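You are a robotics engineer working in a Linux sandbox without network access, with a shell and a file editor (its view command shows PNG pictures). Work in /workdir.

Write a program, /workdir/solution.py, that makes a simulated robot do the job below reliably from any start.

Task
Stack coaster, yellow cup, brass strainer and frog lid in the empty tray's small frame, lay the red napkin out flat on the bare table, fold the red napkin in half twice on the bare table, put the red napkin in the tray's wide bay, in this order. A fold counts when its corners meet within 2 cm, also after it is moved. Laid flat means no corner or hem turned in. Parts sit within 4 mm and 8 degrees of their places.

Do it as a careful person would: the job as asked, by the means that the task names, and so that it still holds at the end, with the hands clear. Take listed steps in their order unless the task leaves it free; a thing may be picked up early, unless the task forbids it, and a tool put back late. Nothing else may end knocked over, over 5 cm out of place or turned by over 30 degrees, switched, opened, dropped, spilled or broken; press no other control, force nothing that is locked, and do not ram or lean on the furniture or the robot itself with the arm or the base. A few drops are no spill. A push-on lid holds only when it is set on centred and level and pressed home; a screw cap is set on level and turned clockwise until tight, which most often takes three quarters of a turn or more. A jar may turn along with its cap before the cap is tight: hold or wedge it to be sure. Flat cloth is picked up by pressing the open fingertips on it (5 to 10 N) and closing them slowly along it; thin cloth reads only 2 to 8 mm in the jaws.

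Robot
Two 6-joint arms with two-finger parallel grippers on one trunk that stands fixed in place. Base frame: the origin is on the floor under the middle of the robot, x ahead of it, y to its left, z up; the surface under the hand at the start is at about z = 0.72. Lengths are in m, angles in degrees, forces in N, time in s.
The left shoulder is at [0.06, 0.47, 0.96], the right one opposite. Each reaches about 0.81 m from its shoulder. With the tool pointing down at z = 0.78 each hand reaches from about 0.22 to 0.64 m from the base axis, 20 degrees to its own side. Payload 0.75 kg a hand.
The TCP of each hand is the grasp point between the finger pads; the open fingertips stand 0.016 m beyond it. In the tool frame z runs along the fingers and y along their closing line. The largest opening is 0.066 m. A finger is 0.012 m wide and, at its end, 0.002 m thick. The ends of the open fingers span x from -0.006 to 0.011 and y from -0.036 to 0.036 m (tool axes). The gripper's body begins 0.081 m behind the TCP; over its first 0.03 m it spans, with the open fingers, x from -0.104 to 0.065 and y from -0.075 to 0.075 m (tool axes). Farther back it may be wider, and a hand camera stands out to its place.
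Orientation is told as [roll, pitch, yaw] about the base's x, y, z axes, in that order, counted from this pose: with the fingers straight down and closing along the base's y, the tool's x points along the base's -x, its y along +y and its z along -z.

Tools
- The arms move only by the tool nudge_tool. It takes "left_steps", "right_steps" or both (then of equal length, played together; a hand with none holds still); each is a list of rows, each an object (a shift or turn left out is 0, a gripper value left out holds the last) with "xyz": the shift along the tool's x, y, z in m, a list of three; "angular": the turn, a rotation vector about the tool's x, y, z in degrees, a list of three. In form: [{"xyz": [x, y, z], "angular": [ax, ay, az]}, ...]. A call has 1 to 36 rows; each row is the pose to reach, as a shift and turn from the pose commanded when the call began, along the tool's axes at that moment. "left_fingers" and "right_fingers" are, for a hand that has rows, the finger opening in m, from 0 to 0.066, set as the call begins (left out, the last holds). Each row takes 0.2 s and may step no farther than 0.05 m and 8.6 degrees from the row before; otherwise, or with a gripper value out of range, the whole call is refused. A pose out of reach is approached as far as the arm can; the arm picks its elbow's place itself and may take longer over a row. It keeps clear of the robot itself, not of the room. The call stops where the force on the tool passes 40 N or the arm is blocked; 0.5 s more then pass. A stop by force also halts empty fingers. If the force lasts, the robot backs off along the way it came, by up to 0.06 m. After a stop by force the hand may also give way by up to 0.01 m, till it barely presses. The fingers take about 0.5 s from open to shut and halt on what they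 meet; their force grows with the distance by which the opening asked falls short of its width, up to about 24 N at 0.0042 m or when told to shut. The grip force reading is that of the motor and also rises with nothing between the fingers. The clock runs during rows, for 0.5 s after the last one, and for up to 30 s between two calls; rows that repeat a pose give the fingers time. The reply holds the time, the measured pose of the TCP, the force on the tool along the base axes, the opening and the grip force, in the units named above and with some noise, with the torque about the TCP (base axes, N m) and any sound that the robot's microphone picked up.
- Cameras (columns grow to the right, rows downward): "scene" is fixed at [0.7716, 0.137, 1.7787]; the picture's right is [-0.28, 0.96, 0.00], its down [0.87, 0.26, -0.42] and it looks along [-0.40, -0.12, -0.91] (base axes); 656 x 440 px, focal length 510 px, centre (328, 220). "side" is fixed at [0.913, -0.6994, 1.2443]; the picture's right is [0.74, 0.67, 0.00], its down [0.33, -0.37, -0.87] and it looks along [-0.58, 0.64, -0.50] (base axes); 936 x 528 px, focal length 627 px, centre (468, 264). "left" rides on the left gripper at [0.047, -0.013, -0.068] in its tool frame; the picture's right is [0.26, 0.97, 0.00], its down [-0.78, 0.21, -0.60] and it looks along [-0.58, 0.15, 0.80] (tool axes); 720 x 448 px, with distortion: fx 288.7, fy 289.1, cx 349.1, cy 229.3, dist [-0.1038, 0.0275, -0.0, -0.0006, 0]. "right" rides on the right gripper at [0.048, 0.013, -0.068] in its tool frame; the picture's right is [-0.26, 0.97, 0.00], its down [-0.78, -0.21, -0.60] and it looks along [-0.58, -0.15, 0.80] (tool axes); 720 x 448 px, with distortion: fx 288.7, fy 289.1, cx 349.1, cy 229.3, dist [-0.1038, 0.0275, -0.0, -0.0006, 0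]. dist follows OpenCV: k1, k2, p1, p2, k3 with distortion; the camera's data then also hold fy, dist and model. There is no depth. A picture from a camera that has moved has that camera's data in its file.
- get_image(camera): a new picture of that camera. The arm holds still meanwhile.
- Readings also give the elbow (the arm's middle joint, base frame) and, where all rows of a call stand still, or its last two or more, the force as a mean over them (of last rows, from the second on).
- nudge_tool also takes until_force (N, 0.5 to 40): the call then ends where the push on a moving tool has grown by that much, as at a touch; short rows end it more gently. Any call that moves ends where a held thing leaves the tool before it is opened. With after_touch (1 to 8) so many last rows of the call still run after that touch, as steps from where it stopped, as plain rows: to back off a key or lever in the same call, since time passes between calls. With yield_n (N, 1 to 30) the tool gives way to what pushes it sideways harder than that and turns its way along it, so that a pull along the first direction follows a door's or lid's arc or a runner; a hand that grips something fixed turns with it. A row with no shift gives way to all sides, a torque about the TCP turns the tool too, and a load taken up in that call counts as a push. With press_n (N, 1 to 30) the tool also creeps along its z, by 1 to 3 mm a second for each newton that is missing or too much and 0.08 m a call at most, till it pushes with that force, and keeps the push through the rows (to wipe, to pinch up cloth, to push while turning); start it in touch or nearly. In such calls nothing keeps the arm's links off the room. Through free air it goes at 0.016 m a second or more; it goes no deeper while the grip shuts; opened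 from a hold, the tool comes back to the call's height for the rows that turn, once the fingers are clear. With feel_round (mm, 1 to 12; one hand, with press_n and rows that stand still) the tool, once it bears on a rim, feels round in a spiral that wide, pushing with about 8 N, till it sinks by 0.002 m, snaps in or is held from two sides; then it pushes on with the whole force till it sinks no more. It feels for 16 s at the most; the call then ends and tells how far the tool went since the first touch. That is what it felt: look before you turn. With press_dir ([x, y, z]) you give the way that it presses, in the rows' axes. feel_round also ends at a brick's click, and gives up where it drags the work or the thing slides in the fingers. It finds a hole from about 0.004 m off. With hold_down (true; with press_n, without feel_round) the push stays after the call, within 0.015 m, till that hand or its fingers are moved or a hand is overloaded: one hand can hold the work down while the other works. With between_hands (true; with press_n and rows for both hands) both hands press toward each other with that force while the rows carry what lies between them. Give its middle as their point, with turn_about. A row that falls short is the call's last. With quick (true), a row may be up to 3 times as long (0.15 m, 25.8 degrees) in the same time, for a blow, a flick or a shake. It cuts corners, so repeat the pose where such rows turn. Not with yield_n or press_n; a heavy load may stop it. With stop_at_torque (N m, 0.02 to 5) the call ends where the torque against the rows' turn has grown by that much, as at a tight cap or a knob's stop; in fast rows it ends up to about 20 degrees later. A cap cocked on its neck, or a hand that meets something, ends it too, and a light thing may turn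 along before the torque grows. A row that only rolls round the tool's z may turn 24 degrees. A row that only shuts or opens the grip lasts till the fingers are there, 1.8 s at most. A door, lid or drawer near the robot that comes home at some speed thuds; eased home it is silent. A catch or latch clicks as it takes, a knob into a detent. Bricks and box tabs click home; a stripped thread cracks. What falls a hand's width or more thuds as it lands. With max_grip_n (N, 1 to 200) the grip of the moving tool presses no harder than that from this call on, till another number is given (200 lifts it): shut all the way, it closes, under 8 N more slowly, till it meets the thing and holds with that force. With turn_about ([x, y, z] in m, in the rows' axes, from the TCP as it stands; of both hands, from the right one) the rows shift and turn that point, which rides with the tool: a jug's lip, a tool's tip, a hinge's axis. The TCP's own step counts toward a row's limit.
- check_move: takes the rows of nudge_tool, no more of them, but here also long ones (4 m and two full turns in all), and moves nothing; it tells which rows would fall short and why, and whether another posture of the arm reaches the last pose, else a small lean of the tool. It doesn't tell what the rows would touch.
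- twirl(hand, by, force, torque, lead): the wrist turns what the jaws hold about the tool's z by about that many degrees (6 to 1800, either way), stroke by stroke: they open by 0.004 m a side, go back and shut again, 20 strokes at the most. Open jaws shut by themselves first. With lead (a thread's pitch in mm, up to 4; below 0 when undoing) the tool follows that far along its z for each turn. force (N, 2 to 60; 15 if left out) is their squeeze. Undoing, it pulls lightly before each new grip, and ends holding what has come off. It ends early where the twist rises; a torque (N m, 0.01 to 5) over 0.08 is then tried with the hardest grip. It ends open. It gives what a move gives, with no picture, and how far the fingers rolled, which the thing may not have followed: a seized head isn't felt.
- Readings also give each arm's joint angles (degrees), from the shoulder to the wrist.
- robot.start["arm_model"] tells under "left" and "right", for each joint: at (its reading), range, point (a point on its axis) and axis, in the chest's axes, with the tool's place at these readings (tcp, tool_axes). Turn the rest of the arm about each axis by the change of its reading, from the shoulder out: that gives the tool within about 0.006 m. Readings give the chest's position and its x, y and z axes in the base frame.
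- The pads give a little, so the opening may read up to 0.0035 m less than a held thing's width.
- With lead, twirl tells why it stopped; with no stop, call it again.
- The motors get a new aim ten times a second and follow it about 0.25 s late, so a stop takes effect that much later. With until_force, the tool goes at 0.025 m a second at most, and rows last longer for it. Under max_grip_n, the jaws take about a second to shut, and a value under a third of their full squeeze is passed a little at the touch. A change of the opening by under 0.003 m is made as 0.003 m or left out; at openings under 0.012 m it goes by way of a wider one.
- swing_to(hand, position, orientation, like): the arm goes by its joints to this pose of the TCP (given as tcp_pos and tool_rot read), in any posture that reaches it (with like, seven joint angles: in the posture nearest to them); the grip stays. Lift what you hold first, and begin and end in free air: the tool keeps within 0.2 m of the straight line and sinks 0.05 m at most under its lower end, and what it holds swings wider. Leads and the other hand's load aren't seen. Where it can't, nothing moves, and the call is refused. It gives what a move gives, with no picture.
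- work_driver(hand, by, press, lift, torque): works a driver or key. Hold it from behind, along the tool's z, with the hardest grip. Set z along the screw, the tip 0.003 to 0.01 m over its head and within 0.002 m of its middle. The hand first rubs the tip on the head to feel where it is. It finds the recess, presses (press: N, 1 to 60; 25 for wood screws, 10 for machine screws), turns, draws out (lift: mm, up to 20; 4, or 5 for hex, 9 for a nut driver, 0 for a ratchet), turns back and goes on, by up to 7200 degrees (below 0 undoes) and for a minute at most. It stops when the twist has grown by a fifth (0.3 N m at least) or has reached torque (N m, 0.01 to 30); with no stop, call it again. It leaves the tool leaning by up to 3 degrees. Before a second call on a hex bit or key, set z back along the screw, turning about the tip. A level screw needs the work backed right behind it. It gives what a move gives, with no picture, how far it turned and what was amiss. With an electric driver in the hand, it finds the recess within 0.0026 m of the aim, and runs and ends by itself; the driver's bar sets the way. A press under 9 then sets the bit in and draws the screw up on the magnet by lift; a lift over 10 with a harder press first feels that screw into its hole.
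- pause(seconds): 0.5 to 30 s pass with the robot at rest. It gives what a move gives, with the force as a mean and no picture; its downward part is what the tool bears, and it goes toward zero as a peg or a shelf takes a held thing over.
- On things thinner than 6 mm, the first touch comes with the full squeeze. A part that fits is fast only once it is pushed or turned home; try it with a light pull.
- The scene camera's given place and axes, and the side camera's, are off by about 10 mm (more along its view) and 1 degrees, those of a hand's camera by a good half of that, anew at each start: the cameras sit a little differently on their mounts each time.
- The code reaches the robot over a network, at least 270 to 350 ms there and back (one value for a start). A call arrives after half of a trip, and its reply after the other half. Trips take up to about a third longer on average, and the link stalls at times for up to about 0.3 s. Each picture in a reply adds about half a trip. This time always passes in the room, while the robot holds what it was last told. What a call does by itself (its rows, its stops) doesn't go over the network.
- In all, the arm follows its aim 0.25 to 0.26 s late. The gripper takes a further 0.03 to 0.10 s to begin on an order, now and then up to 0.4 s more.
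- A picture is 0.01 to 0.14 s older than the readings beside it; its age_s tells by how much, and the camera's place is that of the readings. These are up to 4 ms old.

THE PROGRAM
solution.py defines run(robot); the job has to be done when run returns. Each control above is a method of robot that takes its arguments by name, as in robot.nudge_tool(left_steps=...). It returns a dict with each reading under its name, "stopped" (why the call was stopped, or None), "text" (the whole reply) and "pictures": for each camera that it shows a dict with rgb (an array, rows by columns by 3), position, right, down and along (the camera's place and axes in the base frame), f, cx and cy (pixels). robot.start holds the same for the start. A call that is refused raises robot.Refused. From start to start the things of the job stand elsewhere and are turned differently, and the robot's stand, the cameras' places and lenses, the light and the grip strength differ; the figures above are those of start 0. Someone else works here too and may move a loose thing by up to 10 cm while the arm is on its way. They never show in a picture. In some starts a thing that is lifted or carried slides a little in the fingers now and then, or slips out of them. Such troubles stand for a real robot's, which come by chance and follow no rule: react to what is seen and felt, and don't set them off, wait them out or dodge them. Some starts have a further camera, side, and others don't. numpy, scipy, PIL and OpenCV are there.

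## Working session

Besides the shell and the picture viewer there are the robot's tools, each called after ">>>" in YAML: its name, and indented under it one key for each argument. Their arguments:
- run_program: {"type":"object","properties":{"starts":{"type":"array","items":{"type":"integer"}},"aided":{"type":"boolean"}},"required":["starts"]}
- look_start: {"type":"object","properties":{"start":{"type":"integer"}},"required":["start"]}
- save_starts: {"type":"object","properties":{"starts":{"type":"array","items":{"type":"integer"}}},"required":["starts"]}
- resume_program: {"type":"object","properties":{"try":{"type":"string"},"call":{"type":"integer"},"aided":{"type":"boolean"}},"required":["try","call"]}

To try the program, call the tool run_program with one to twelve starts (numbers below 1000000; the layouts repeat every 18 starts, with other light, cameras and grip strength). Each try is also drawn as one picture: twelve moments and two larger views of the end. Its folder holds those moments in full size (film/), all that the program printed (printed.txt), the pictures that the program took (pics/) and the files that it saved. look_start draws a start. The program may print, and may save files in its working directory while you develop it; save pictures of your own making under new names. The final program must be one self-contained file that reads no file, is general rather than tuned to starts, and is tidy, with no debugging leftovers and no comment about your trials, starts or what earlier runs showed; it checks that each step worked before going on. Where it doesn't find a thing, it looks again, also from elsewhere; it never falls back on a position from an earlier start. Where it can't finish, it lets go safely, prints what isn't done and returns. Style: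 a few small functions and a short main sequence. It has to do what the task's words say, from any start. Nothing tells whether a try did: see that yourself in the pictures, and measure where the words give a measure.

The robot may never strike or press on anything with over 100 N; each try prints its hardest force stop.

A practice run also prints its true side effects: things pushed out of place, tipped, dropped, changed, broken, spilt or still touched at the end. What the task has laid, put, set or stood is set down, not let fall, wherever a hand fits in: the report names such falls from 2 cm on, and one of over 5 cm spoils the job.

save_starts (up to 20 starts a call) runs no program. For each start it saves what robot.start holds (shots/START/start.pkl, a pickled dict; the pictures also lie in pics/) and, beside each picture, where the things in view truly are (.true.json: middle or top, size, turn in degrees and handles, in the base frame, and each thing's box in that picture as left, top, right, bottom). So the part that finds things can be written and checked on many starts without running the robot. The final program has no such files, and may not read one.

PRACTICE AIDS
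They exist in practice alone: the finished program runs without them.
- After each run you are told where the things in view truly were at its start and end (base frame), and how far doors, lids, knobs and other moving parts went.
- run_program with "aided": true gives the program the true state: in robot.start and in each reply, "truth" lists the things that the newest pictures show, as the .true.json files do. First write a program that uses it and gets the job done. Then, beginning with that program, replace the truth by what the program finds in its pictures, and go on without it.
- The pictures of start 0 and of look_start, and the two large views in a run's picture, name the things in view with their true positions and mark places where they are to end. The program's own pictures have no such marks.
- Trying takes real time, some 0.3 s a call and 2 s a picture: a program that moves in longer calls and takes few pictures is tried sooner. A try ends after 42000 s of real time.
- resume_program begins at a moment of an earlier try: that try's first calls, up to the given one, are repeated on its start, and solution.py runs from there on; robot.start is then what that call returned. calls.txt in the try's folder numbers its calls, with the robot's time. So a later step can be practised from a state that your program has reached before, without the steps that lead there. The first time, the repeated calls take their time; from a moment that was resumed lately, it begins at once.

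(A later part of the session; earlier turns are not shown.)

```bash
cd /workdir; cat tmp/st14.py | head -30; python3 tmp/st14.py 217 | cut -c1-200; cat tmp/crop.py; cat tmp/tops.py
```

```text
import sys,glob,re,numpy as np
rows=[]
for d in sorted(glob.glob('/workdir/runs/*_start*')):
    n=int(d.split('/')[-1][:3])
    if n<int(sys.argv[1]): continue
    try: L=[l for l in open(d+'/dev.txt').read().replace(', ',',').split('\n') if l.startswith('RES')]
    except: continue
    f1=[l for l in L if l.startswith('RES F1')]
    if not f1: continue
    i=L.index(f1[0]); L=L[:i]
    g=lambda k:[l for l in L if re.match('RES +'+k,l)]
    if not g('release'): continue
    le,ri=[eval(x) for x in re.findall(r'\[.*?\]',f1[0])]
    st=int(d.split('start')[-1])
    rows.append((le[1],f"{n} {st} L{st%18} n{len(g('sweep .* l '))} F1{le[:2]} {g('sweep True l')[-1][18:]} cl{g('close l')[-1][13:]} rel{g('release')[-1].split()[5]} {' '.join(g('laid')[-1].split()[3:5])}"))
for r in sorted(rows): print(re.sub(r' t(\d+)>-?\d+',r' t\1',r[1]).replace('0.00','').replace(', ',','))
218 212 L14 n1 F1[61,-39] 18 hd11 t35 [-2,-2,-1] [[-2,-1,-18]] cl(0,[-1,-1,2],11,10,79) rel[0,1,-22] [263,254,271,272] [373,376]
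223 271 L1 n2 F1[-3,-20] 77 hd-97 t25 [0,-2,4] [[16,-27,-19],[2,-26,5]] cl(0,[0,-2,-10],-97,-90,76) rel[16,33,-20] [274,267,263,270] [386,374]
225 280 L10 n1 F1[-12,-7] 2 hd-24 t30 [-1,-1,0] [[17,3,-5]] cl(1,[1,0,2],6,4,87) rel[16,2,-6] [256,270,271,272] [369,386]
225 290 L2 n1 F1[107,-7] 17 hd5 t35 [-1,-1,-2] [[17,0,-17]] cl(1,[-1,0,2],5,9,86) rel[10,2,-25] [272,265,272,274] [375,391]
222 262 L10 n1 F1[35,-5] 18 hd-3 t30 [-2,0,-1] [[17,-9,-6]] cl(1,[2,-2,2],12,3,87) rel[19,-9,-7] [270,270,259,275] [375,385]
218 204 L6 n1 F1[32,-4] 18 hd6 t30 [-1,-3,0] [[18,2,-6]] cl(1,[-1,2,2],6,6,86) rel[17,6,-12] [266,264,270,267] [363,390]
227 312 L6 n1 F1[29,-1] 24 hd-1 t30 [-1,-2,0] [[17,-7,-12]] cl(1,[0,0,2],-1,1,87) rel[17,-4,-17] [267,260,269,278] [371,388]
217 188 L8 n1 F1[1,0] 17 hd-11 t25 [2,1,-1] [[19,-5,-17]] cl(1,[2,1,2],-6,-7,86) rel[18,-3,-18] [270,271,264,274] [376,387]
221 238 L4 n1 F1[-5,1] 17 hd-1 t25 [-1,-1,-3] [[19,-9,-14]] cl(1,[1,0,2],-1,1,86) rel[18,-8,-15] [269,269,268,275] [377,388]
225 293 L5 n1 F1[3,2] 18 hd4 t30 [-1,-1,0] [[20,-7,-9]] cl(1,[2,-1,2],4,8,88) rel[21,-5,-12] [266,268,262,260] [361,386]
230 334 L10 n1 F1[18,3] 18 hd-21 t35 [-2,-1,0] [[17,-9,-6]] cl(1,[2,0,2],-1,0,87) rel[18,-8,-7] [270,267,243,248] [338,386]
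218 200 L2 n1 F1[2,4] 19 hd-0 t35 [-1,-3,-3] [[19,5,-12]] cl(1,[0,0,2],0,-3,85) rel[22,5,-14] [267,263,270,268] [372,384]
219 225 L9 n1 F1[4,5] 21 hd-13 t30 [2,2,-3] [[16,-8,-8]] cl(1,[1,2,2],7,-2,78) rel[19,-8,-9] [267,267,271,275] [379,385]
222 261 L9 n1 F1[5,5] 2 hd9 t25 [-2,0,-2] [[17,3,-15]] cl(1,[-2,1,2],9,7,85) rel[19,5,-16] [269,266,263,263] [362,387]
223 270 L0 n1 F1[10,5] 21 hd4 t25 [-1,-4,1] [[16,-1,-4]] cl(1,[-1,0,2],4,3,87) rel[17,1,-8] [267,269,271,272] [375,388]
224 282 L12 n1 F1[5,5] 19 hd13 t35 [-2,1,-1] [[18,0,-6]] cl(1,[-1,0,1],13,12,88) rel[18,0,-6] [264,269,262,270] [368,386]
227 316 L10 n1 F1[8,5] 22 hd6 t35 [-3,2,-1] [[21,-1,-16]] cl(1,[1,-2,2],16,15,87) rel[22,4,-15] [265,268,272,271] [372,389]
230 324 L0 n1 F1[7,5] 21 hd-3 t30 [-3,-2,1] [[17,-4,-11]] cl(1,[-4,2,2],-3,-1,86) rel[17,6,-16] [269,266,269,276] [373,390]
221 239 L5 n1 F1[10,6] 18 hd7 t25 [-1,-1,0] [[18,-4,-16]] cl(1,[0,-1,2],7,7,86) rel[19,0,-19] [269,271,266,272] [373,389]
222 252 L0 n1 F1[9,6] 2 hd5 t30 [-1,-2,1] [[16,-5,-13]] cl(1,[-2,0,1],15,14,88) rel[15,3,-19] [267,266,273,275] [376,388]
222 258 L6 n1 F1[6,6] 23 hd7 t30 [1,-1,2] [[20,-2,-13]] cl(1,[0,1,2],7,9,87) rel[18,5,-14] [270,269,271,270] [374,390]
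223 264 L12 n1 F1[7,6] 2 hd5 t35 [-1,-1,-2] [[16,-5,-15]] cl(1,[-1,0,2],5,6,85) rel[19,-2,-20] [271,262,276,270] [375,387]
223 267 L15 n1 F1[1,6] 23 hd1 t35 [0,-1,-4] [[17,8,-9]] cl(1,[0,-1,2],1,2,86) rel[22,0,-8] [264,259,267,272] [367,384]
223 268 L16 n1 F1[4,6] 17 hd2 t30 [-1,-1,-1] [[17,1,-17]] cl(1,[-2,0,2],2,2,86) rel[19,3,-19] [270,268,273,271] [375,390]
223 274 L4 n1 F1[14,6] 17 hd1 t25 [0,-1,-3] [[19,-9,-13]] cl(1,[1,1,2],1,3,86) rel[19,-7,-16] [268,271,273,276] [378,391]
224 278 L8 n1 F1[9,6] 19 hd-16 t30 [-1,1,-2] [[18,0,-9]] cl(1,[0,0,1],9,10,87) rel[19,-2,-10] [266,271,272,268] [373,389]
225 279 L9 n1 F1[10,6] 18 hd-20 t25 [0,1,-3] [[15,-6,-5]] cl(1,[-3,3,2],-5,-2,86) rel[17,-2,-8] [264,265,272,274] [375,384]
226 292 L4 n1 F1[9,6] 22 hd7 t30 [-3,1,-3] [[20,-6,-18]] cl(1,[0,1,1],7,8,87) rel[19,-3,-20] [269,269,273,270] [374,390]
230 340 L16 n1 F1[13,6] 17 hd-1 t30 [1,-2,-1] [[15,-3,-5]] cl(1,[-2,1,2],-1,-5,86) rel[15,0,-9] [264,264,268,273] [371,385]
217 190 L10 n1 F1[5,7] 21 hd-23 t30 [-1,-2,1] [[22,-7,-9]] cl(1,[1,-1,2],-8,-10,86) rel[20,-7,-12] [266,268,269,273] [377,384]
225 294 L6 n1 F1[15,7] 17 hd-1 t25 [1,-3,0] [[18,-7,-10]] cl(1,[0,0,2],-1,-1,86) rel[18,-5,-12] [268,264,260,262] [355,389]
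225 296 L8 n1 F1[8,7] 22 hd2 t25 [2,1,-1] [[21,-7,-13]] cl(1,[2,-2,2],2,4,87) rel[21,-5,-14] [270,270,272,269] [376,388]
230 332 L8 n1 F1[10,7] 18 hd1 t30 [-2,-1,-3] [[17,-5,-7]] cl(1,[-1,1,2],1,-1,86) rel[19,-5,-9] [268,270,271,270] [377,386]
218 203 L5 n1 F1[10,8] 2 hd5 t30 [0,-1,-2] [[17,-1,-7]] cl(1,[1,-1,2],5,3,85) rel[17,0,-10] [263,264,270,274] [370,387]
218 209 L11 n1 F1[1,8] 2 hd0 t35 [-1,-2,0] [[18,0,-14]] cl(1,[-2,0,2],0,2,86) rel[20,6,-15] [271,265,268,272] [374,386]
219 216 L0 n1 F1[7,8] 18 hd6 t25 [-2,-2,1] [[16,-8,-12]] cl(1,[-3,3,2],6,6,86) rel[15,-3,-18] [267,268,273,276] [378,389]
221 240 L6 n1 F1[8,8] 18 hd2 t30 [0,-1,1] [[19,-7,-10]] cl(1,[0,-1,2],2,3,87) rel[20,-5,-13] [270,262,265,269] [367,387]
223 273 L3 n1 F1[7,8] 23 hd5 t35 [-2,1,-3] [[19,-3,-20]] cl(1,[2,-1,2],5,4,87) rel[21,-3,-21] [271,265,272,272] [374,390]
224 280 L10 n1 F1[5,8] 17 hd-11 t35 [-2,-2,0] [[18,-7,-6]] cl(1,[1,0,2],4,1,86) rel[17,-6,-6] [265,267,271,274] [376,385]
225 248 L14 n1 F1[8,8] 17 hd12 t30 [-1,0,-1] [[22,5,-12]] cl(1,[0,1,2],12,10,86) rel[23,4,-14] [264,264,271,273] [369,389]
226 289 L1 n1 F1[7,8] 2 hd5 t30 [-2,-1,-3] [[17,-5,-19]] cl(1,[1,1,2],5,5,84) rel[17,-1,-21] [270,267,271,271] [374,389]
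217 186 L6 n1 F1[5,9] 19 hd-15 t0 [-3,-3,2] [[15,0,-1]] cl(1,[-1,-1,2],-15,-17,87) rel[15,2,0] [266,265,271,273] [370,390]
218 210 L12 n1 F1[5,9] 18 hd10 t35 [-2,0,-2] [[16,-4,-18]] cl(1,[-1,1,1],10,10,84) rel[19,1,-20] [274,258,269,272] [375,384]
219 223 L7 n1 F1[38,9] 19 hd-8 t35 [-1,-3,0] [[18,5,-12]] cl(1,[0,0,2],-8,-7,87) rel[19,5,-15] [271,264,249,254] [341,390]
222 255 L3 n1 F1[9,9] 17 hd0 t35 [0,0,-3] [[19,-6,-18]] cl(1,[2,-1,2],0,0,87) rel[21,-1,-21] [273,261,272,270] [371,390]
222 260 L8 n1 F1[6,9] 25 hd9 t35 [-1,-1,-2] [[11,-2,-23]] cl(1,[-1,-1,2],9,10,86) rel[15,3,-22] [273,266,272,272] [375,391]
223 265 L13 n1 F1[4,9] 17 hd10 t30 [-1,0,-1] [[18,4,-16]] cl(1,[0,-1,2],10,13,87) rel[21,6,-16] [272,261,271,268] [372,386]
224 281 L11 n1 F1[3,9] 19 hd-10 t35 [-1,-2,-1] [[17,-8,-9]] cl(1,[-2,0,2],-10,-8,88) rel[18,-7,-13] [271,267,269,275] [375,390]
224 285 L15 n1 F1[2,9] 21 hd5 t35 [0,0,-2] [[21,6,-15]] cl(1,[1,-2,2],5,3,87) rel[23,7,-15] [265,263,268,269] [370,384]
224 288 L0 n1 F1[10,9] 22 hd-3 t30 [0,-4,0] [[18,0,-13]] cl(1,[-2,1,2],-3,-3,87) rel[19,4,-17] [270,265,272,272] [372,391]
226 306 L0 n1 F1[8,9] 21 hd2 t30 [-3,-2,0] [[16,-2,-15]] cl(1,[-2,-1,2],2,2,86) rel[18,0,-19] [271,269,269,274] [375,390]
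227 307 L1 n1 F1[9,9] 2 hd1 t30 [-1,-2,-2] [[22,0,-19]] cl(1,[2,-1,2],1,1,86) rel[21,3,-19] [272,263,274,274] [374,392]
227 311 L5 n1 F1[6,9] 17 hd-2 t25 [0,-3,-1] [[19,-6,-13]] cl(1,[1,0,2],-2,-1,85) rel[20,-5,-14] [265,268,266,271] [372,384]
227 315 L9 n1 F1[21,9] 17 hd-14 t30 [4,2,-4] [[8,-1,-13]] cl(1,[-3,1,2],6,9,86) rel[10,-1,-18] [259,258,269,274] [362,386]
227 318 L12 n1 F1[8,9] 19 hd1 t35 [-4,-4,-5] [[20,-7,-12]] cl(1,[1,-1,3],1,3,86) rel[23,-8,-12] [271,262,255,263] [356,387]
227 319 L13 n1 F1[8,9] 18 hd-4 t35 [0,-2,-1] [[16,2,-7]] cl(1,[-1,-1,2],-4,-1,87) rel[18,1,-8] [267,259,262,266] [361,384]
219 217 L1 n1 F1[1,10] 18 hd25 t35 [-3,-1,-1] [[20,3,-14]] cl(1,[2,0,2],30,28,88) rel[22,4,-15] [269,263,274,271] [370,391]
221 237 L3 n1 F1[4,10] 2 hd7 t35 [0,-2,-2] [[17,3,-16]] cl(1,[1,-1,2],7,10,84) rel[19,3,-10] [265,261,268,274] [367,388]
221 242 L8 n1 F1[-17,10] 18 hd-3 t25 [0,3,-1] [[19,-5,-5]] cl(1,[1,-2,2],-3,1,86) rel[20,-3,-5] [266,267,271,277] [376,388]
223 275 L5 n1 F1[38,10] 16 hd-3 t30 [0,-2,-1] [[21,-5,-15]] cl(1,[4,0,2],-3,-2,86) rel[20,-7,-14] [269,261,264,270] [366,387]
230 335 L11 n1 F1[5,10] 22 hd1 t30 [0,2,-1] [[20,6,-14]] cl(1,[0,1,2],1,-1,86) rel[23,6,-15] [268,257,266,269] [364,386]
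218 214 L16 n1 F1[4,11] 17 hd-0 t25 [-1,0,0] [[19,-3,-16]] cl(1,[-1,0,2],0,1,85) rel[19,0,-18] [270,266,274,270] [375,389]
221 245 L11 n1 F1[-2,11] 19 hd-10 t35 [-3,-4,0] [[13,2,-21]] cl(1,[0,1,-8],-10,-10,94) rel[13,3,-25] [244,256,271,266] [362,370]
222 253 L1 n1 F1[5,11] 22 hd1 t25 [-2,-2,-2] [[19,-8,-14]] cl(1,[0,0,2],1,1,86) rel[19,-3,-19] [269,265,276,274] [378,388]
222 256 L4 n1 F1[10,11] 21 hd0 t25 [-2,-1,-2] [[16,-8,-5]] cl(1,[0,0,2],0,3,85) rel[19,-7,-6] [266,266,260,275] [371,384]
224 276 L6 n1 F1[5,11] 17 hd-2 t25 [-1,-1,0] [[20,-7,-11]] cl(1,[0,1,2],-2,3,86) rel[19,-7,-14] [267,270,270,270] [374,387]
224 283 L13 n1 F1[7,11] 17 hd12 t30 [1,-1,-1] [[16,-1,-5]] cl(1,[0,-1,2],12,13,86) rel[17,1,-8] [272,253,266,270] [361,388]
217 194 L14 n1 F1[13,12] 18 hd8 t25 [-1,0,0] [[15,0,-3]] cl(1,[-2,-1,1],8,9,87) rel[17,1,-7] [266,261,271,270] [365,389]
222 263 L11 n1 F1[4,12] 22 hd33 t35 [-1,1,1] [[19,2,-14]] cl(1,[-3,0,2],33,31,86) rel[17,7,-20] [269,259,271,235] [369,363]
224 279 L9 n1 F1[7,12] 16 hd-23 t30 [0,1,-3] [[11,-4,-20]] cl(1,[-2,1,2],-23,-18,84) rel[11,-1,-28] [263,264,269,273] [371,384]
225 287 L17 n1 F1[7,12] 18 hd4 t25 [-2,-1,-1] [[16,-4,-14]] cl(1,[-3,0,2],4,3,87) rel[18,1,-18] [272,265,268,275] [374,390]
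225 291 L3 n1 F1[7,12] 2 hd10 t35 [1,-1,-3] [[16,-1,-8]] cl(1,[1,0,2],10,9,85) rel[16,0,-10] [271,264,268,271] [370,389]
221 248 L14 n1 F1[8,13] 21 hd18 t30 [-1,1,-1] [[16,0,-7]] cl(1,[0,0,2],18,17,86) rel[19,1,-8] [268,259,255,260] [347,388]
223 266 L14 n1 F1[4,13] 2 hd12 t30 [-2,-1,1] [[15,-2,-17]] cl(1,[0,-1,2],12,10,87) rel[16,0,-20] [274,266,271,270] [373,392]
223 269 L17 n1 F1[-5,13] 18 hd4 t25 [-2,-2,-1] [[13,-7,-14]] cl(1,[-4,2,2],4,1,87) rel[14,-3,-19] [269,262,272,271] [371,389]
224 287 L17 n1 F1[6,13] 21 hd3 t25 [-3,-2,-1] [[17,-8,-8]] cl(1,[-2,0,2],3,3,86) rel[19,-6,-14] [271,269,258,260] [357,389]
226 299 L11 n1 F1[5,13] 22 hd5 t30 [0,1,1] [[21,4,-7]] cl(1,[-2,0,2],5,4,87) rel[21,6,-11] [272,253,268,269] [365,386]
227 309 L3 n1 F1[9,13] 24 hd12 t35 [-2,-1,-2] [[17,1,-6]] cl(1,[0,-1,2],12,8,85) rel[17,0,-8] [268,265,273,268] [369,390]
227 320 L14 n1 F1[5,13] 18 hd4 t30 [-2,-2,0] [[15,-3,-14]] cl(1,[-1,0,2],4,3,86) rel[15,-2,-19] [266,264,275,271] [373,388]
227 321 L15 n1 F1[4,13] 3 hd6 t35 [-2,-2,-2] [[17,-1,-19]] cl(1,[0,-1,2],6,5,86) rel[21,4,-19] [269,266,269,272] [373,388]
227 323 L17 n1 F1[6,13] 18 hd4 t20 [-2,1,0] [[13,-5,-15]] cl(1,[-4,1,2],4,4,87) rel[15,-1,-20] [272,265,271,274] [376,388]
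217 195 L15 n1 F1[-6,14] 18 hd-19 t30 [-1,-5,-3] [[22,-6,-11]] cl(1,[0,-2,2],-19,-18,86) rel[23,-6,-11] [266,265,266,268] [367,386]
224 284 L14 n1 F1[13,14] 2 hd3 t30 [-1,1,1] [[20,4,-12]] cl(1,[-1,1,2],3,0,87) rel[20,7,-14] [270,257,265,273] [365,387]
224 286 L16 n1 F1[4,14] 2 hd13 t30 [-1,-1,0] [[14,-3,-17]] cl(1,[-3,0,2],13,15,86) rel[15,3,-21] [275,266,272,269] [374,391]
226 290 L2 n1 F1[14,14] 17 hd5 t35 [1,-1,-2] [[20,4,-11]] cl(1,[0,-1,2],5,5,87) rel[21,6,-14] [263,269,274,274] [372,391]
226 302 L14 n1 F1[4,14] 15 hd-5 t30 [-4,-2,0] [[20,5,-10]] cl(1,[0,1,2],-5,-4,87) rel[21,6,-12] [263,257,273,273] [365,388]
217 196 L16 n1 F1[2,15] 17 hd-9 t25 [0,1,0] [[13,2,-18]] cl(1,[-2,0,2],-9,-6,86) rel[15,4,-18] [274,266,248,253] [342,391]
230 349 L7 n1 F1[5,15] 18 hd12 t35 [-2,-2,0] [[21,5,-11]] cl(1,[-1,-1,2],12,12,87) rel[22,7,-12] [270,257,270,273] [368,388]
230 326 L2 n1 F1[6,16] 22 hd-26 t25 [0,-2,-3] [[19,-6,-7]] cl(1,[1,-2,2],-26,-23,86) rel[20,-6,-6] [266,267,269,270] [369,389]
230 328 L4 n1 F1[6,16] 17 hd9 t30 [-1,1,-3] [[18,2,-19]] cl(1,[1,1,1],14,16,89) rel[19,3,-19] [269,269,274,274] [378,390]
217 191 L11 n1 F1[3,17] 2 hd-3 t30 [-2,-3,1] [[18,2,-13]] cl(1,[-3,0,2],-3,-4,85) rel[18,7,-16] [267,263,269,269] [368,387]
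218 198 L0 n1 F1[-16,17] 22 hd5 t25 [-2,-2,1] [[16,-5,-13]] cl(1,[-2,0,2],5,2,86) rel[17,-4,-14] [271,270,272,272] [375,392]
223 272 L2 n1 F1[4,17] 16 hd-3 t35 [-1,-2,-3] [[17,-3,-17]] cl(1,[-1,-1,2],-3,-3,85) rel[20,-2,-19] [273,263,264,263] [365,386]
230 331 L7 n1 F1[20,19] 18 hd74 t20 [0,-3,0] [[14,-3,6]] cl(1,[-4,2,2],44,41,86) rel[10,1,2] [256,264,265,272] [361,386]
225 289 L1 n1 F1[4,20] 2 hd6 t30 [-1,0,-3] [[18,-2,-20]] cl(1,[1,1,2],6,4,87) rel[19,3,-18] [273,264,269,271] [371,391]
226 304 L16 n1 F1[-14,20] 23 hd1 t25 [-1,-1,-1] [[18,-6,-13]] cl(1,[-2,0,2],1,1,87) rel[19,7,-15] [271,263,270,272] [372,389]
217 189 L9 n1 F1[-11,21] 19 hd-50 t30 [-1,-2,-2] [[16,-6,-9]] cl(1,[-2,0,2],-50,-44,84) rel[18,-8,-13] [266,253,272,271] [370,381]
217 193 L13 n1 F1[3,22] 2 hd3 t35 [0,-1,-2] [[18,3,-16]] cl(1,[-1,0,2],3,1,87) rel[20,6,-17] [267,261,264,278] [373,384]
219 226 L10 n1 F1[10,22] 23 hd-17 t30 [-3,-3,-2] [[21,0,-9]] cl(1,[3,0,2],3,7,88) rel[22,-1,-7] [257,269,259,270] [364,381]
219 232 L16 n1 F1[-12,22] 19 hd2 t30 [1,0,0] [[19,-6,-11]] cl(1,[-1,0,2],12,15,88) rel[19,-5,-13] [272,268,272,271] [375,390]
218 215 L17 n1 F1[-19,27] 18 hd2 t25 [-1,1,0] [[16,-8,-11]] cl(1,[-2,0,2],2,7,86) rel[18,-5,-15] [267,269,269,270] [371,389]
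221 243 L9 n1 F1[17,34] 19 hd-20 t30 [4,-3,0] [[20,-1,-5]] cl(1,[-2,2,0],10,12,89) rel[21,-1,-10] [253,266,269,272] [364,385]
226 296 L8 n1 F1[13,34] 18 hd-2 t30 [1,1,-1] [[13,-11,-11]] cl(1,[1,-2,2],-2,2,86) rel[13,-10,-10] [268,242,274,272] [357,389]
225 261 L9 n1 F1[11,35] 17 hd1 t25 [-1,0,-2] [[12,-13,-9]] cl(1,[-3,1,2],1,2,86) rel[13,-9,-11] [266,245,273,271] [355,389]
218 201 L3 n1 F1[1,36] 29 hd5 t35 [-1,-1,-1] [[16,3,-6]] cl(1,[1,-1,2],5,1,87) rel[17,0,-8] [268,253,259,265] [350,389]
226 303 L15 n1 F1[-5,36] 29 hd6 t35 [0,0,-2] [[18,-2,-19]] cl(1,[1,-2,2],6,11,87) rel[24,-4,-15] [264,268,274,273] [371,391]
230 327 L3 n2 F1[-4,40] 14 hd-41 t10 [-2,-5,-3] [[12,-1,-4]] cl(1,[6,-4,-1],-41,-43,55) rel[12,0,-4] [265,252,271,262] [357,385]
225 292 L4 n1 F1[2,44] 19 hd-4 t30 [-1,-3,-2] [[19,-2,-17]] cl(1,[2,1,2],-4,0,85) rel[18,-2,-20] [269,267,273,274] [376,390]
221 235 L1 n1 F1[-4,46] 22 hd1 t25 [0,0,-2] [[20,0,-19]] cl(1,[2,-1,2],1,3,86) rel[21,2,-19] [272,266,275,272] [377,390]
import sys,re,glob
from PIL import Image,ImageDraw
import numpy as np
# crop.py 'RUN_START ...' 'event:occ:cam:off ...' cols x0,y0,x1,y1
cols=int(sys.argv[3]); box=eval(sys.argv[4]); w=1500//cols; h=w*(box[3]-box[1])//(box[2]-box[0]); I=[]
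for r in sys.argv[1].split():
    d='runs/'+r.replace('_','_start'); L=open(d+'/dev.txt').read().split('\n')
    A=[l.split()[0][1:] for l in L if re.match(r'#\d+ pic',l)]; F=sorted([f for f in glob.glob(d+'/pics/*.png') if '/000_' not in f],key=lambda f:int(f.split('/')[-1].split('_')[0]))[-len(A):]
    for spec in sys.argv[2].split():
        ev,occ,cam,off=spec.split(':'); E=[i for i,l in enumerate(L) if re.match('RES +'+ev+r'\b',l)]; C=[(i,l.split()[0][1:]) for i,l in enumerate(L) if re.match(r'#\d+ pic.*'+cam,l)]
        try: k=sum(i<E[int(occ)] for i,_ in C)-1+int(off); m=Image.open(F[A.index(C[k][1])]).convert('RGB').crop(box).resize((w,h),Image.LANCZOS)
        except IndexError: m=Image.new('RGB',(w,h))
        m=Image.fromarray(((np.asarray(m)/255.)**.75*255).astype('uint8')); ImageDraw.Draw(m).text((3,3),r+' '+spec,fill=(0,255,0)); I.append(m)
W=Image.new('RGB',(w*cols,h*-(-len(I)//cols)))
for i,m in enumerate(I): W.paste(m,(i%cols*w,i//cols*h))
W.save('tmp/v.png')
import sys,glob,cv2,numpy as np
run=sys.argv[1]; S=int(sys.argv[3]) if len(sys.argv)>3 else 240; cols=[]
for s in sys.argv[2].split():
    F=sorted(glob.glob(f'runs/{run}_start{s}/top*.png')); idx=list(map(int,sys.argv[4].split())) if len(sys.argv)>4 else range(4); c=[]
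    for i in idx:
        t=cv2.resize(cv2.imread(F[i]),(S,S),interpolation=cv2.INTER_AREA) if i<len(F) else np.zeros((S,S,3),np.uint8)
        t=(np.clip(t/max(np.percentile(t,99),1),0,1)*255).astype('uint8'); cv2.putText(t,s,(2,11),0,.4,(255,0,0)); c.append(t)
    cols.append(np.vstack(c))
k=1500//S; 
if len(cols)>k: cols+=[0*cols[0]]*(-len(cols)%k)
cv2.imwrite('tmp/v.png',np.vstack([np.hstack(cols[i:i+k]) for i in range(0,len(cols),k)]))
```

```bash
cd /workdir; cat > tmp/tp.py <<'E'
import sys,glob,cv2,numpy as np
S=int(sys.argv[2]); cols=[]
for s in sys.argv[1].split():
    F=sorted(glob.glob(f'runs/{s.replace("_","_start")}/top*.png')); idx=list(map(int,sys.argv[3].split())); c=[]
    for i in idx:
        t=cv2.resize(cv2.imread(F[i]),(S,S),interpolation=cv2.INTER_AREA) if i<len(F) else np.zeros((S,S,3),np.uint8)
        t=(np.clip(t/max(np.percentile(t,99),1),0,1)*255).astype('uint8'); cv2.putText(t,s,(2,11),0,.4,(255,0,0)); c.append(t)
    cols.append(np.vstack(c))
k=1500//S
if len(cols)>k: cols+=[0*cols[0]]*(-len(cols)%k)
cv2.imwrite('tmp/v.png',np.vstack([np.hstack(cols[i:i+k]) for i in range(0,len(cols),k)]))
E
python3 tmp/tp.py '225_292 221_235 226_303 226_304 219_232 218_215 226_296 225_261' 370 '0 1'; grep -E "^RES +(laid|pinch|trial|hang|down|F1)" runs/225_start292/dev.txt runs/221_start235/dev.txt runs/226_start303/dev.txt runs/230_start332/dev.txt -h | cut -c1-260; grep -n "def h_hang" -A8 dev/log3.py; grep -n "hang" dev/*.py | head
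```

```text
RES laid [1, 2, 3, 0] [269, 267, 273, 274] [376, 390] [11, 7, 2, 3] (0.94, 0.733)
RES pinch [0.0, 1.6] hand [2, -1] moved [-6, -4, 13, -26] now [-143, 128, -124, 109]
RES pinch [1.6, 1.6] hand [3, 4] moved [3, -23, 17, 18] now [-136, 108, -122, 122]
RES  trial [0.0016, 0.0016]
RES  hang T-B [[33, 51], [42, 22]] y [-12, 39, -18, 4] x [-20, 13, -16, 26] z [16, 43, 34, 39] [231]
RES  down [0.33  0.033] [[3, 53], [6, 20]] [234] ['hd-90 t36>-10', 'hd-269 t37>22'] [0.0016, 0.0016]
RES F1 True T-B left [2, 44, 12] right [12, 25, 4]
RES  pinched 0.0022 hd-96 t22>-76 [20, 105, 6] moved [[-1, 0, 1], [1, -3, 0]] [(109, 6.2), (110, 6.2), (108, 7.0), (104, 7.7)]
RES  pinched 0.0026 hd85 t22>66 [37, 111, 7] moved [[-5, 4, 1], [-10, 11, -1], [-9, 6, -1], [-13, 13, 0]] [(117, -6.4), (118, -6.2), (114, -6.8), (113, -7.1)]
RES laid [1, 2, 3, 0] [272, 266, 275, 272] [377, 390] [8, 8, 6, 4] (0.95, 0.731)
RES pinch [6.2, 2.0] hand [0, 1] moved [10, -18, 17, -30] now [-126, 117, -127, 101]
RES  trial [0.0, 0.002]
RES pinch [2.0, 2.7] hand [0, 0] moved [16, -24, 16, 9] now [-117, 107, -80, 128]
RES  trial [0.002, 0.0022]
RES  hang T-B [[17, 74], [29, 61]] y [-14, 60, -27, 34] x [-18, -1, -15, 14] z [31, 47, 72, 2] [239]
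RES  down [0.33  0.028] [[0, 46], [83, 64]] [241] ['hd-91 t35>-13', 'hd-268 t36>20'] [0.002, 0.0022]
RES F1 False T-B left [-4, 46, 29] right [88, 64, 5]
RES  pinched 0.002 hd-84 t21>-68 [-20, 162, 4] moved [[-7, 7, 0], [0, 8, 1]] [(160, 5.8), (162, 5.8), (164, 5.7), (162, 6.2)]
RES  pinched 0.0084 hd86 t21>69 [37, 155, 3] moved [[-2, 4, 0], [1, -1, 3], [-1, 13, 0], [-11, 7, -8]] [(156, -6.1), (158, -5.8), (155, -6.5), (156, -6.5)]
RES  pinched 0.0084 hd78 t22>62 [34, 161, 3] moved [[1, 0, 0], [0, 0, 0], [0, -3, 0], [-15, 26, -17]] [(159, -6.2), (159, -6.2), (162, -6.2), (161, -6.4)]
RES  pinched 0.0017 hd82 t21>67 [10, 179, 2] moved [[0, 0, 0], [0, 1, 0], [-1, 2, 0], [-1, 8, 2]] [(177, -6.0), (180, -5.8), (179, -5.9), (179, -5.9)]
RES laid [1, 2, 3, 0] [264, 268, 274, 273] [371, 391] [6, 6, 3, 4] (0.94, 0.731)
RES pinch [1.1, 1.8] hand [2, 1] moved [0, -10, 18, -17] now [-132, 121, -119, 119]
RES  trial [0.0011, 0.0018]
RES  hang T-B [[36, 38], [29, 31]] y [-17, 21, -21, 10] x [-17, 19, -10, 19] z [31, 52, 36, 36] [250]
RES  down [0.332 0.075] [[-3, 35], [22, 34]] [249] ['hd-90 t38>16', 'hd-270 t40>24'] [0.0011, 0.0018]
RES F1 True T-B left [-5, 36, 1] right [23, 34, 0]
RES  pinched 0.0022 hd-91 t22>-71 [-3, 88, 6] moved [[-11, 5, -1], [-15, 11, -3]] [(96, 6.0), (97, 6.0), (95, 6.6), (89, 7.9)]
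RES  pinched 0.0018 hd87 t23>59 [47, 111, 7] moved [[3, -5, 0], [3, -7, 0], [5, -6, 0], [-1, -3, 1]] [(118, -9.3), (120, -9.7), (117, -10.6), (112, -11.3)]
RES laid [1, 2, 3, 0] [268, 270, 271, 270] [377, 386] [2, 7, 1, 9] (0.94, 0.731)
RES pinch [0.0, 1.8] hand [2, 2] moved [-1, 3, 14, -10] now [-136, 136, -123, 123]
RES pinch [0.0, 1.8] hand [-1] moved [5, -2, 1, 0] now [-128, 136, -123, 121]
RES pinch [1.8, 1.8] hand [0] moved [11, -10, -1, 1] now [-118, 126, -123, 122]
RES  trial [0.0018, 0.0018]
RES  hang T-B [[15, 6], [10, 7]] y [10, 16, -11, -4] x [-7, 8, -16, -6] z [36, 30, 30, 33] [250]
RES  down [0.33  0.026] [[10, 6], [9, 11]] [250] ['hd-90 t39>23', 'hd-269 t20>61'] [0.0018, 0.0018]
RES F1 True T-B left [10, 7, 8] right [9, 13, 0]
RES  pinched 0.0021 hd-93 t22>-73 [9, 112, 4] moved [[-1, 1, 0], [0, -1, 0]] [(114, 7.5), (113, 7.8), (114, 7.7), (112, 8.1)]
RES  pinched 0.0024 hd85 t20>45 [40, 130, 5] moved [[1, -1, 0], [1, -1, 0], [2, -3, 1], [-4, 9, 3]] [(137, -11.3), (139, -11.3), (137, -12.1), (132, -13.2)]
dev/log1.py:22:def h_hang(r,rig,start,st): c=tc(); log('RES half',round(r,4),[a.width for a in rig.arms])
dev/log1.py:23:wrapfn('hang_and_land',h_hang)
dev/log3.py:64:    if n=='hang':
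dev/log3.py:66:        log('RES  hang T-B',mm((c[1::2]-c[::2])[:,:2]),'y',mm((c-h)[:,1]),'x',mm((c-h)[:,0]),'z',mm(c[:,2]-TABLE),mm([norm(h[0]-h[2])]))
dev/x13.py:55:        rig.steer(at(0,.14),speed=.08); save(rig,'hang',strip=(st.origin,st.yaw,st.side)); log('RES hang',[a.width for a in rig.arms],rel(st,tc()[order],st.at(mid,0)))
dev/x23.py:23:    rig.steer(lifted(held, height - .005), give=RIDGE, speed=0.08); inline(rig,'hang')
dev/x24.py:1:# tent 2, then hang by the centre alone
dev/x24.py:18:    rig.steer(st(.25,.21,10),give=RIDGE,speed=.08); inhand(rig,R_,'hang')
dev/x25.py:32:            rel(rig,'hanging',outward)
dev/x27.py:13:    rig.steer(lifted(held, .15), give=RIDGE, speed=0.08); inline(rig,'hang')
```

View /workdir/tmp/v.png

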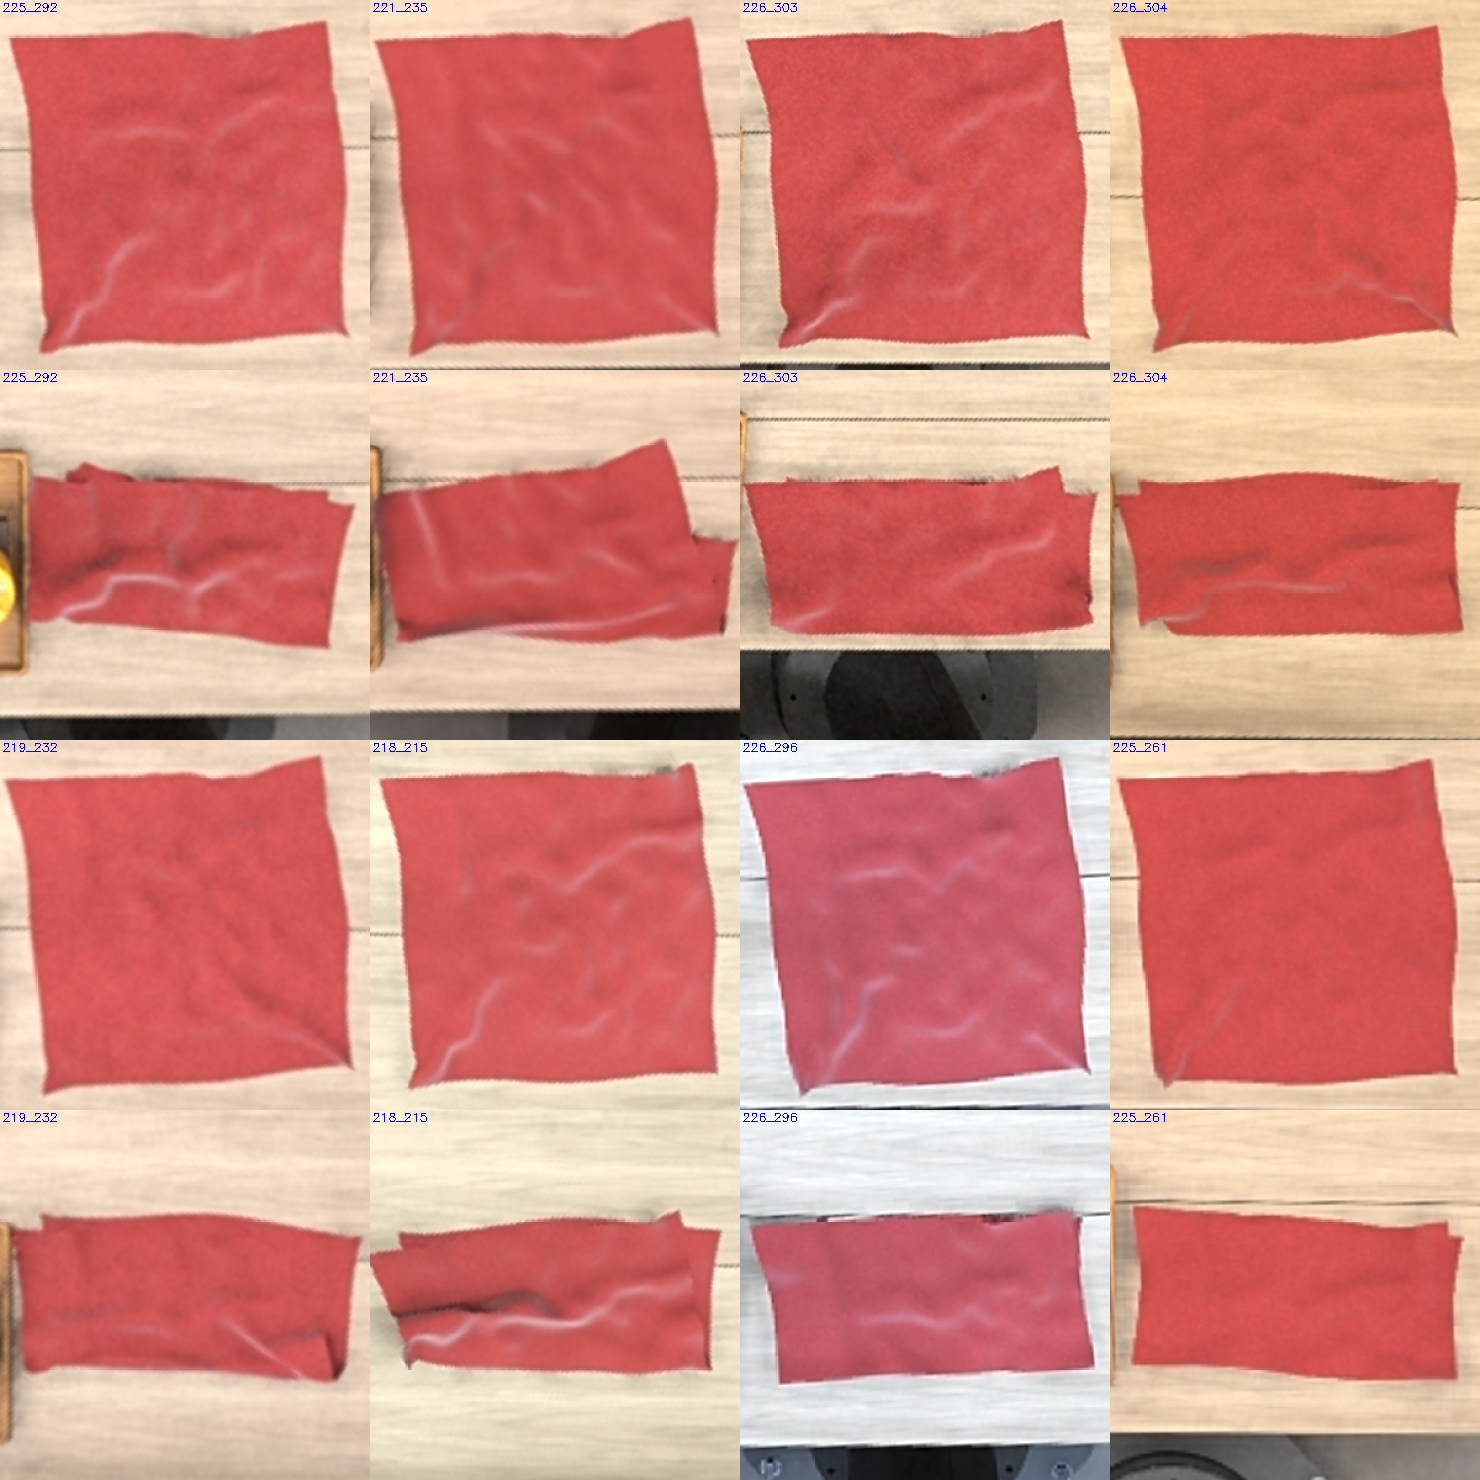

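```bash
cd /workdir; cat > tmp/st16.py <<'E'
import sys,glob,re,numpy as np,collections
C=collections.defaultdict(list)
for d in sorted(glob.glob('/workdir/runs/*_start*')):
    n=int(d.split('/')[-1][:3])
    if n<int(sys.argv[1]): continue
    try: L=[l for l in open(d+'/dev.txt').read().replace(', ',',').split('\n') if l.startswith('RES')]
    except: continue
    f1=[l for l in L if l.startswith('RES F1')]
    if not f1: continue
    L=L[:L.index(f1[0])]
    g=lambda k:[l for l in L if re.match('RES +'+k,l)]
    if not g('pinch '): continue
    le,ri=[eval(x) for x in re.findall(r'\[.*?\]',f1[0])]
    e=max(np.hypot(*le[:2]),np.hypot(*ri[:2]))
    P=[[eval(x) for x in re.findall(r'\[.*?\]',l)] for l in g('pinch ')]
    key=' '.join(''.join('0' if w<.6 else 'w' if w<1.4 else 'g' if w<2.4 else 'T' for w in p[0]) for p in P)
    C[key].append((round(e),f"{n}_{d.split('start')[-1]}"))
for k,v in sorted(C.items(),key=lambda kv:-len(kv[1])): print(k,len(v),'med',np.median([e for e,_ in v]),'bad',[x for x in sorted(v) if x[0]>19])
E
python3 tmp/st16.py 217; grep -n "'pinch\|RES pinch \|def h_pinch" -A6 dev/log3.py | cut -c1-330 | head -40
```

```text
gg 64 med 15.0 bad [(20, '222_261'), (20, '223_271'), (20, '226_290'), (21, '223_272'), (22, '225_294'), (23, '218_198'), (24, '225_293'), (24, '226_304'), (25, '217_189'), (25, '218_200'), (25, '224_287'), (29, '227_312'), (30, '219_232'), (33, '217_193'), (37, '217_195'), (37, '225_261'), (39, '230_334'), (40, '230_327'), (72, '218_212')]
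0g gg 15 med 14.0 bad [(22, '225_280'), (28, '230_331'), (36, '226_296'), (44, '225_292')]
g0 gg 8 med 21.5 bad [(20, '225_289'), (23, '227_315'), (35, '222_262'), (39, '219_223'), (42, '219_226')]
gT 4 med 20.0 bad [(27, '221_248'), (42, '217_196')]
TT 4 med 14.0 bad [(27, '221_242')]
wg 3 med 39.0 bad [(39, '223_275'), (41, '226_303')]
Tg 2 med 33.5 bad [(29, '217_191'), (38, '218_215')]
g0 g0 gg 2 med 13.0 bad []
0g 0g gg 2 med 16.5 bad []
TT gT 1 med 53.0 bad [(53, '218_201')]
gT gT gT 1 med 32.0 bad [(32, '218_204')]
Tg gT 1 med 109.0 bad [(109, '221_235')]
Tg TT 1 med 55.0 bad [(55, '221_243')]
g0 g0 g0 Tg 1 med 107.0 bad [(107, '225_290')]
50:wrapfn('pinch_line',h_pl)
51-_DBG=DBG
52-def EU(end,p): return mm(np.asarray(p)@end.axes.T)
53-def O4(c): o=HAS['o1']; return c[[o[0],o[1],o[3],o[2]]]   # bottom to top in the packet
54-def held_idx(end): return slice(2,4) if end.side>0 else slice(0,4)
55-def pics(rig,*arms):
56-    if P.get('pics',1):
--
70:    if n=='pinched': end,A=a; c=O4(tc()); log('RES  pinched',A.width,show(A.pose),EU(end,A.tip-end.corner),'moved',EU(end,(c-HAS['c0'])[held_idx(end)]),[(EU(end,np.array(t)/1000+TRAY.place-end.corner)[1],m) for t,m in HAS.pop('cl')])
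71-    if n=='sight': end,s=a; c=O4(tc(False)); log('RES  sight',s is not None and (EU(end,s-end.corner)[:2],[EU(end,p-s) for p in c if norm(p-s)<.05]))
72-    if n=='slide': end,B=a; c=O4(tc()); log('RES  slide',show(B.pose),jj(B),EU(end,lowtip(B)-end.corner),EU(end,c[held_idx(end)]-end.corner)); pics(rig,B)
73-    if n=='far':
74-        far=a[0]; c=O4(tc()); o=far.corner; log('RES  far',mm(o[:2]),'c',EU(far,c-o),'tips',[EU(far,x.tip-o) for x in rig.arms],[show(x.pose) for x in rig.arms],[x.width for x in rig.arms])
75-    if n=='off': c=O4(tc()); o=at_height(c[:2].mean(0),0); log('RES  off',mm(o[:2]),mm(c-o),'tip',mm(a[0].tip-o))
76-    if n=='carry':
```

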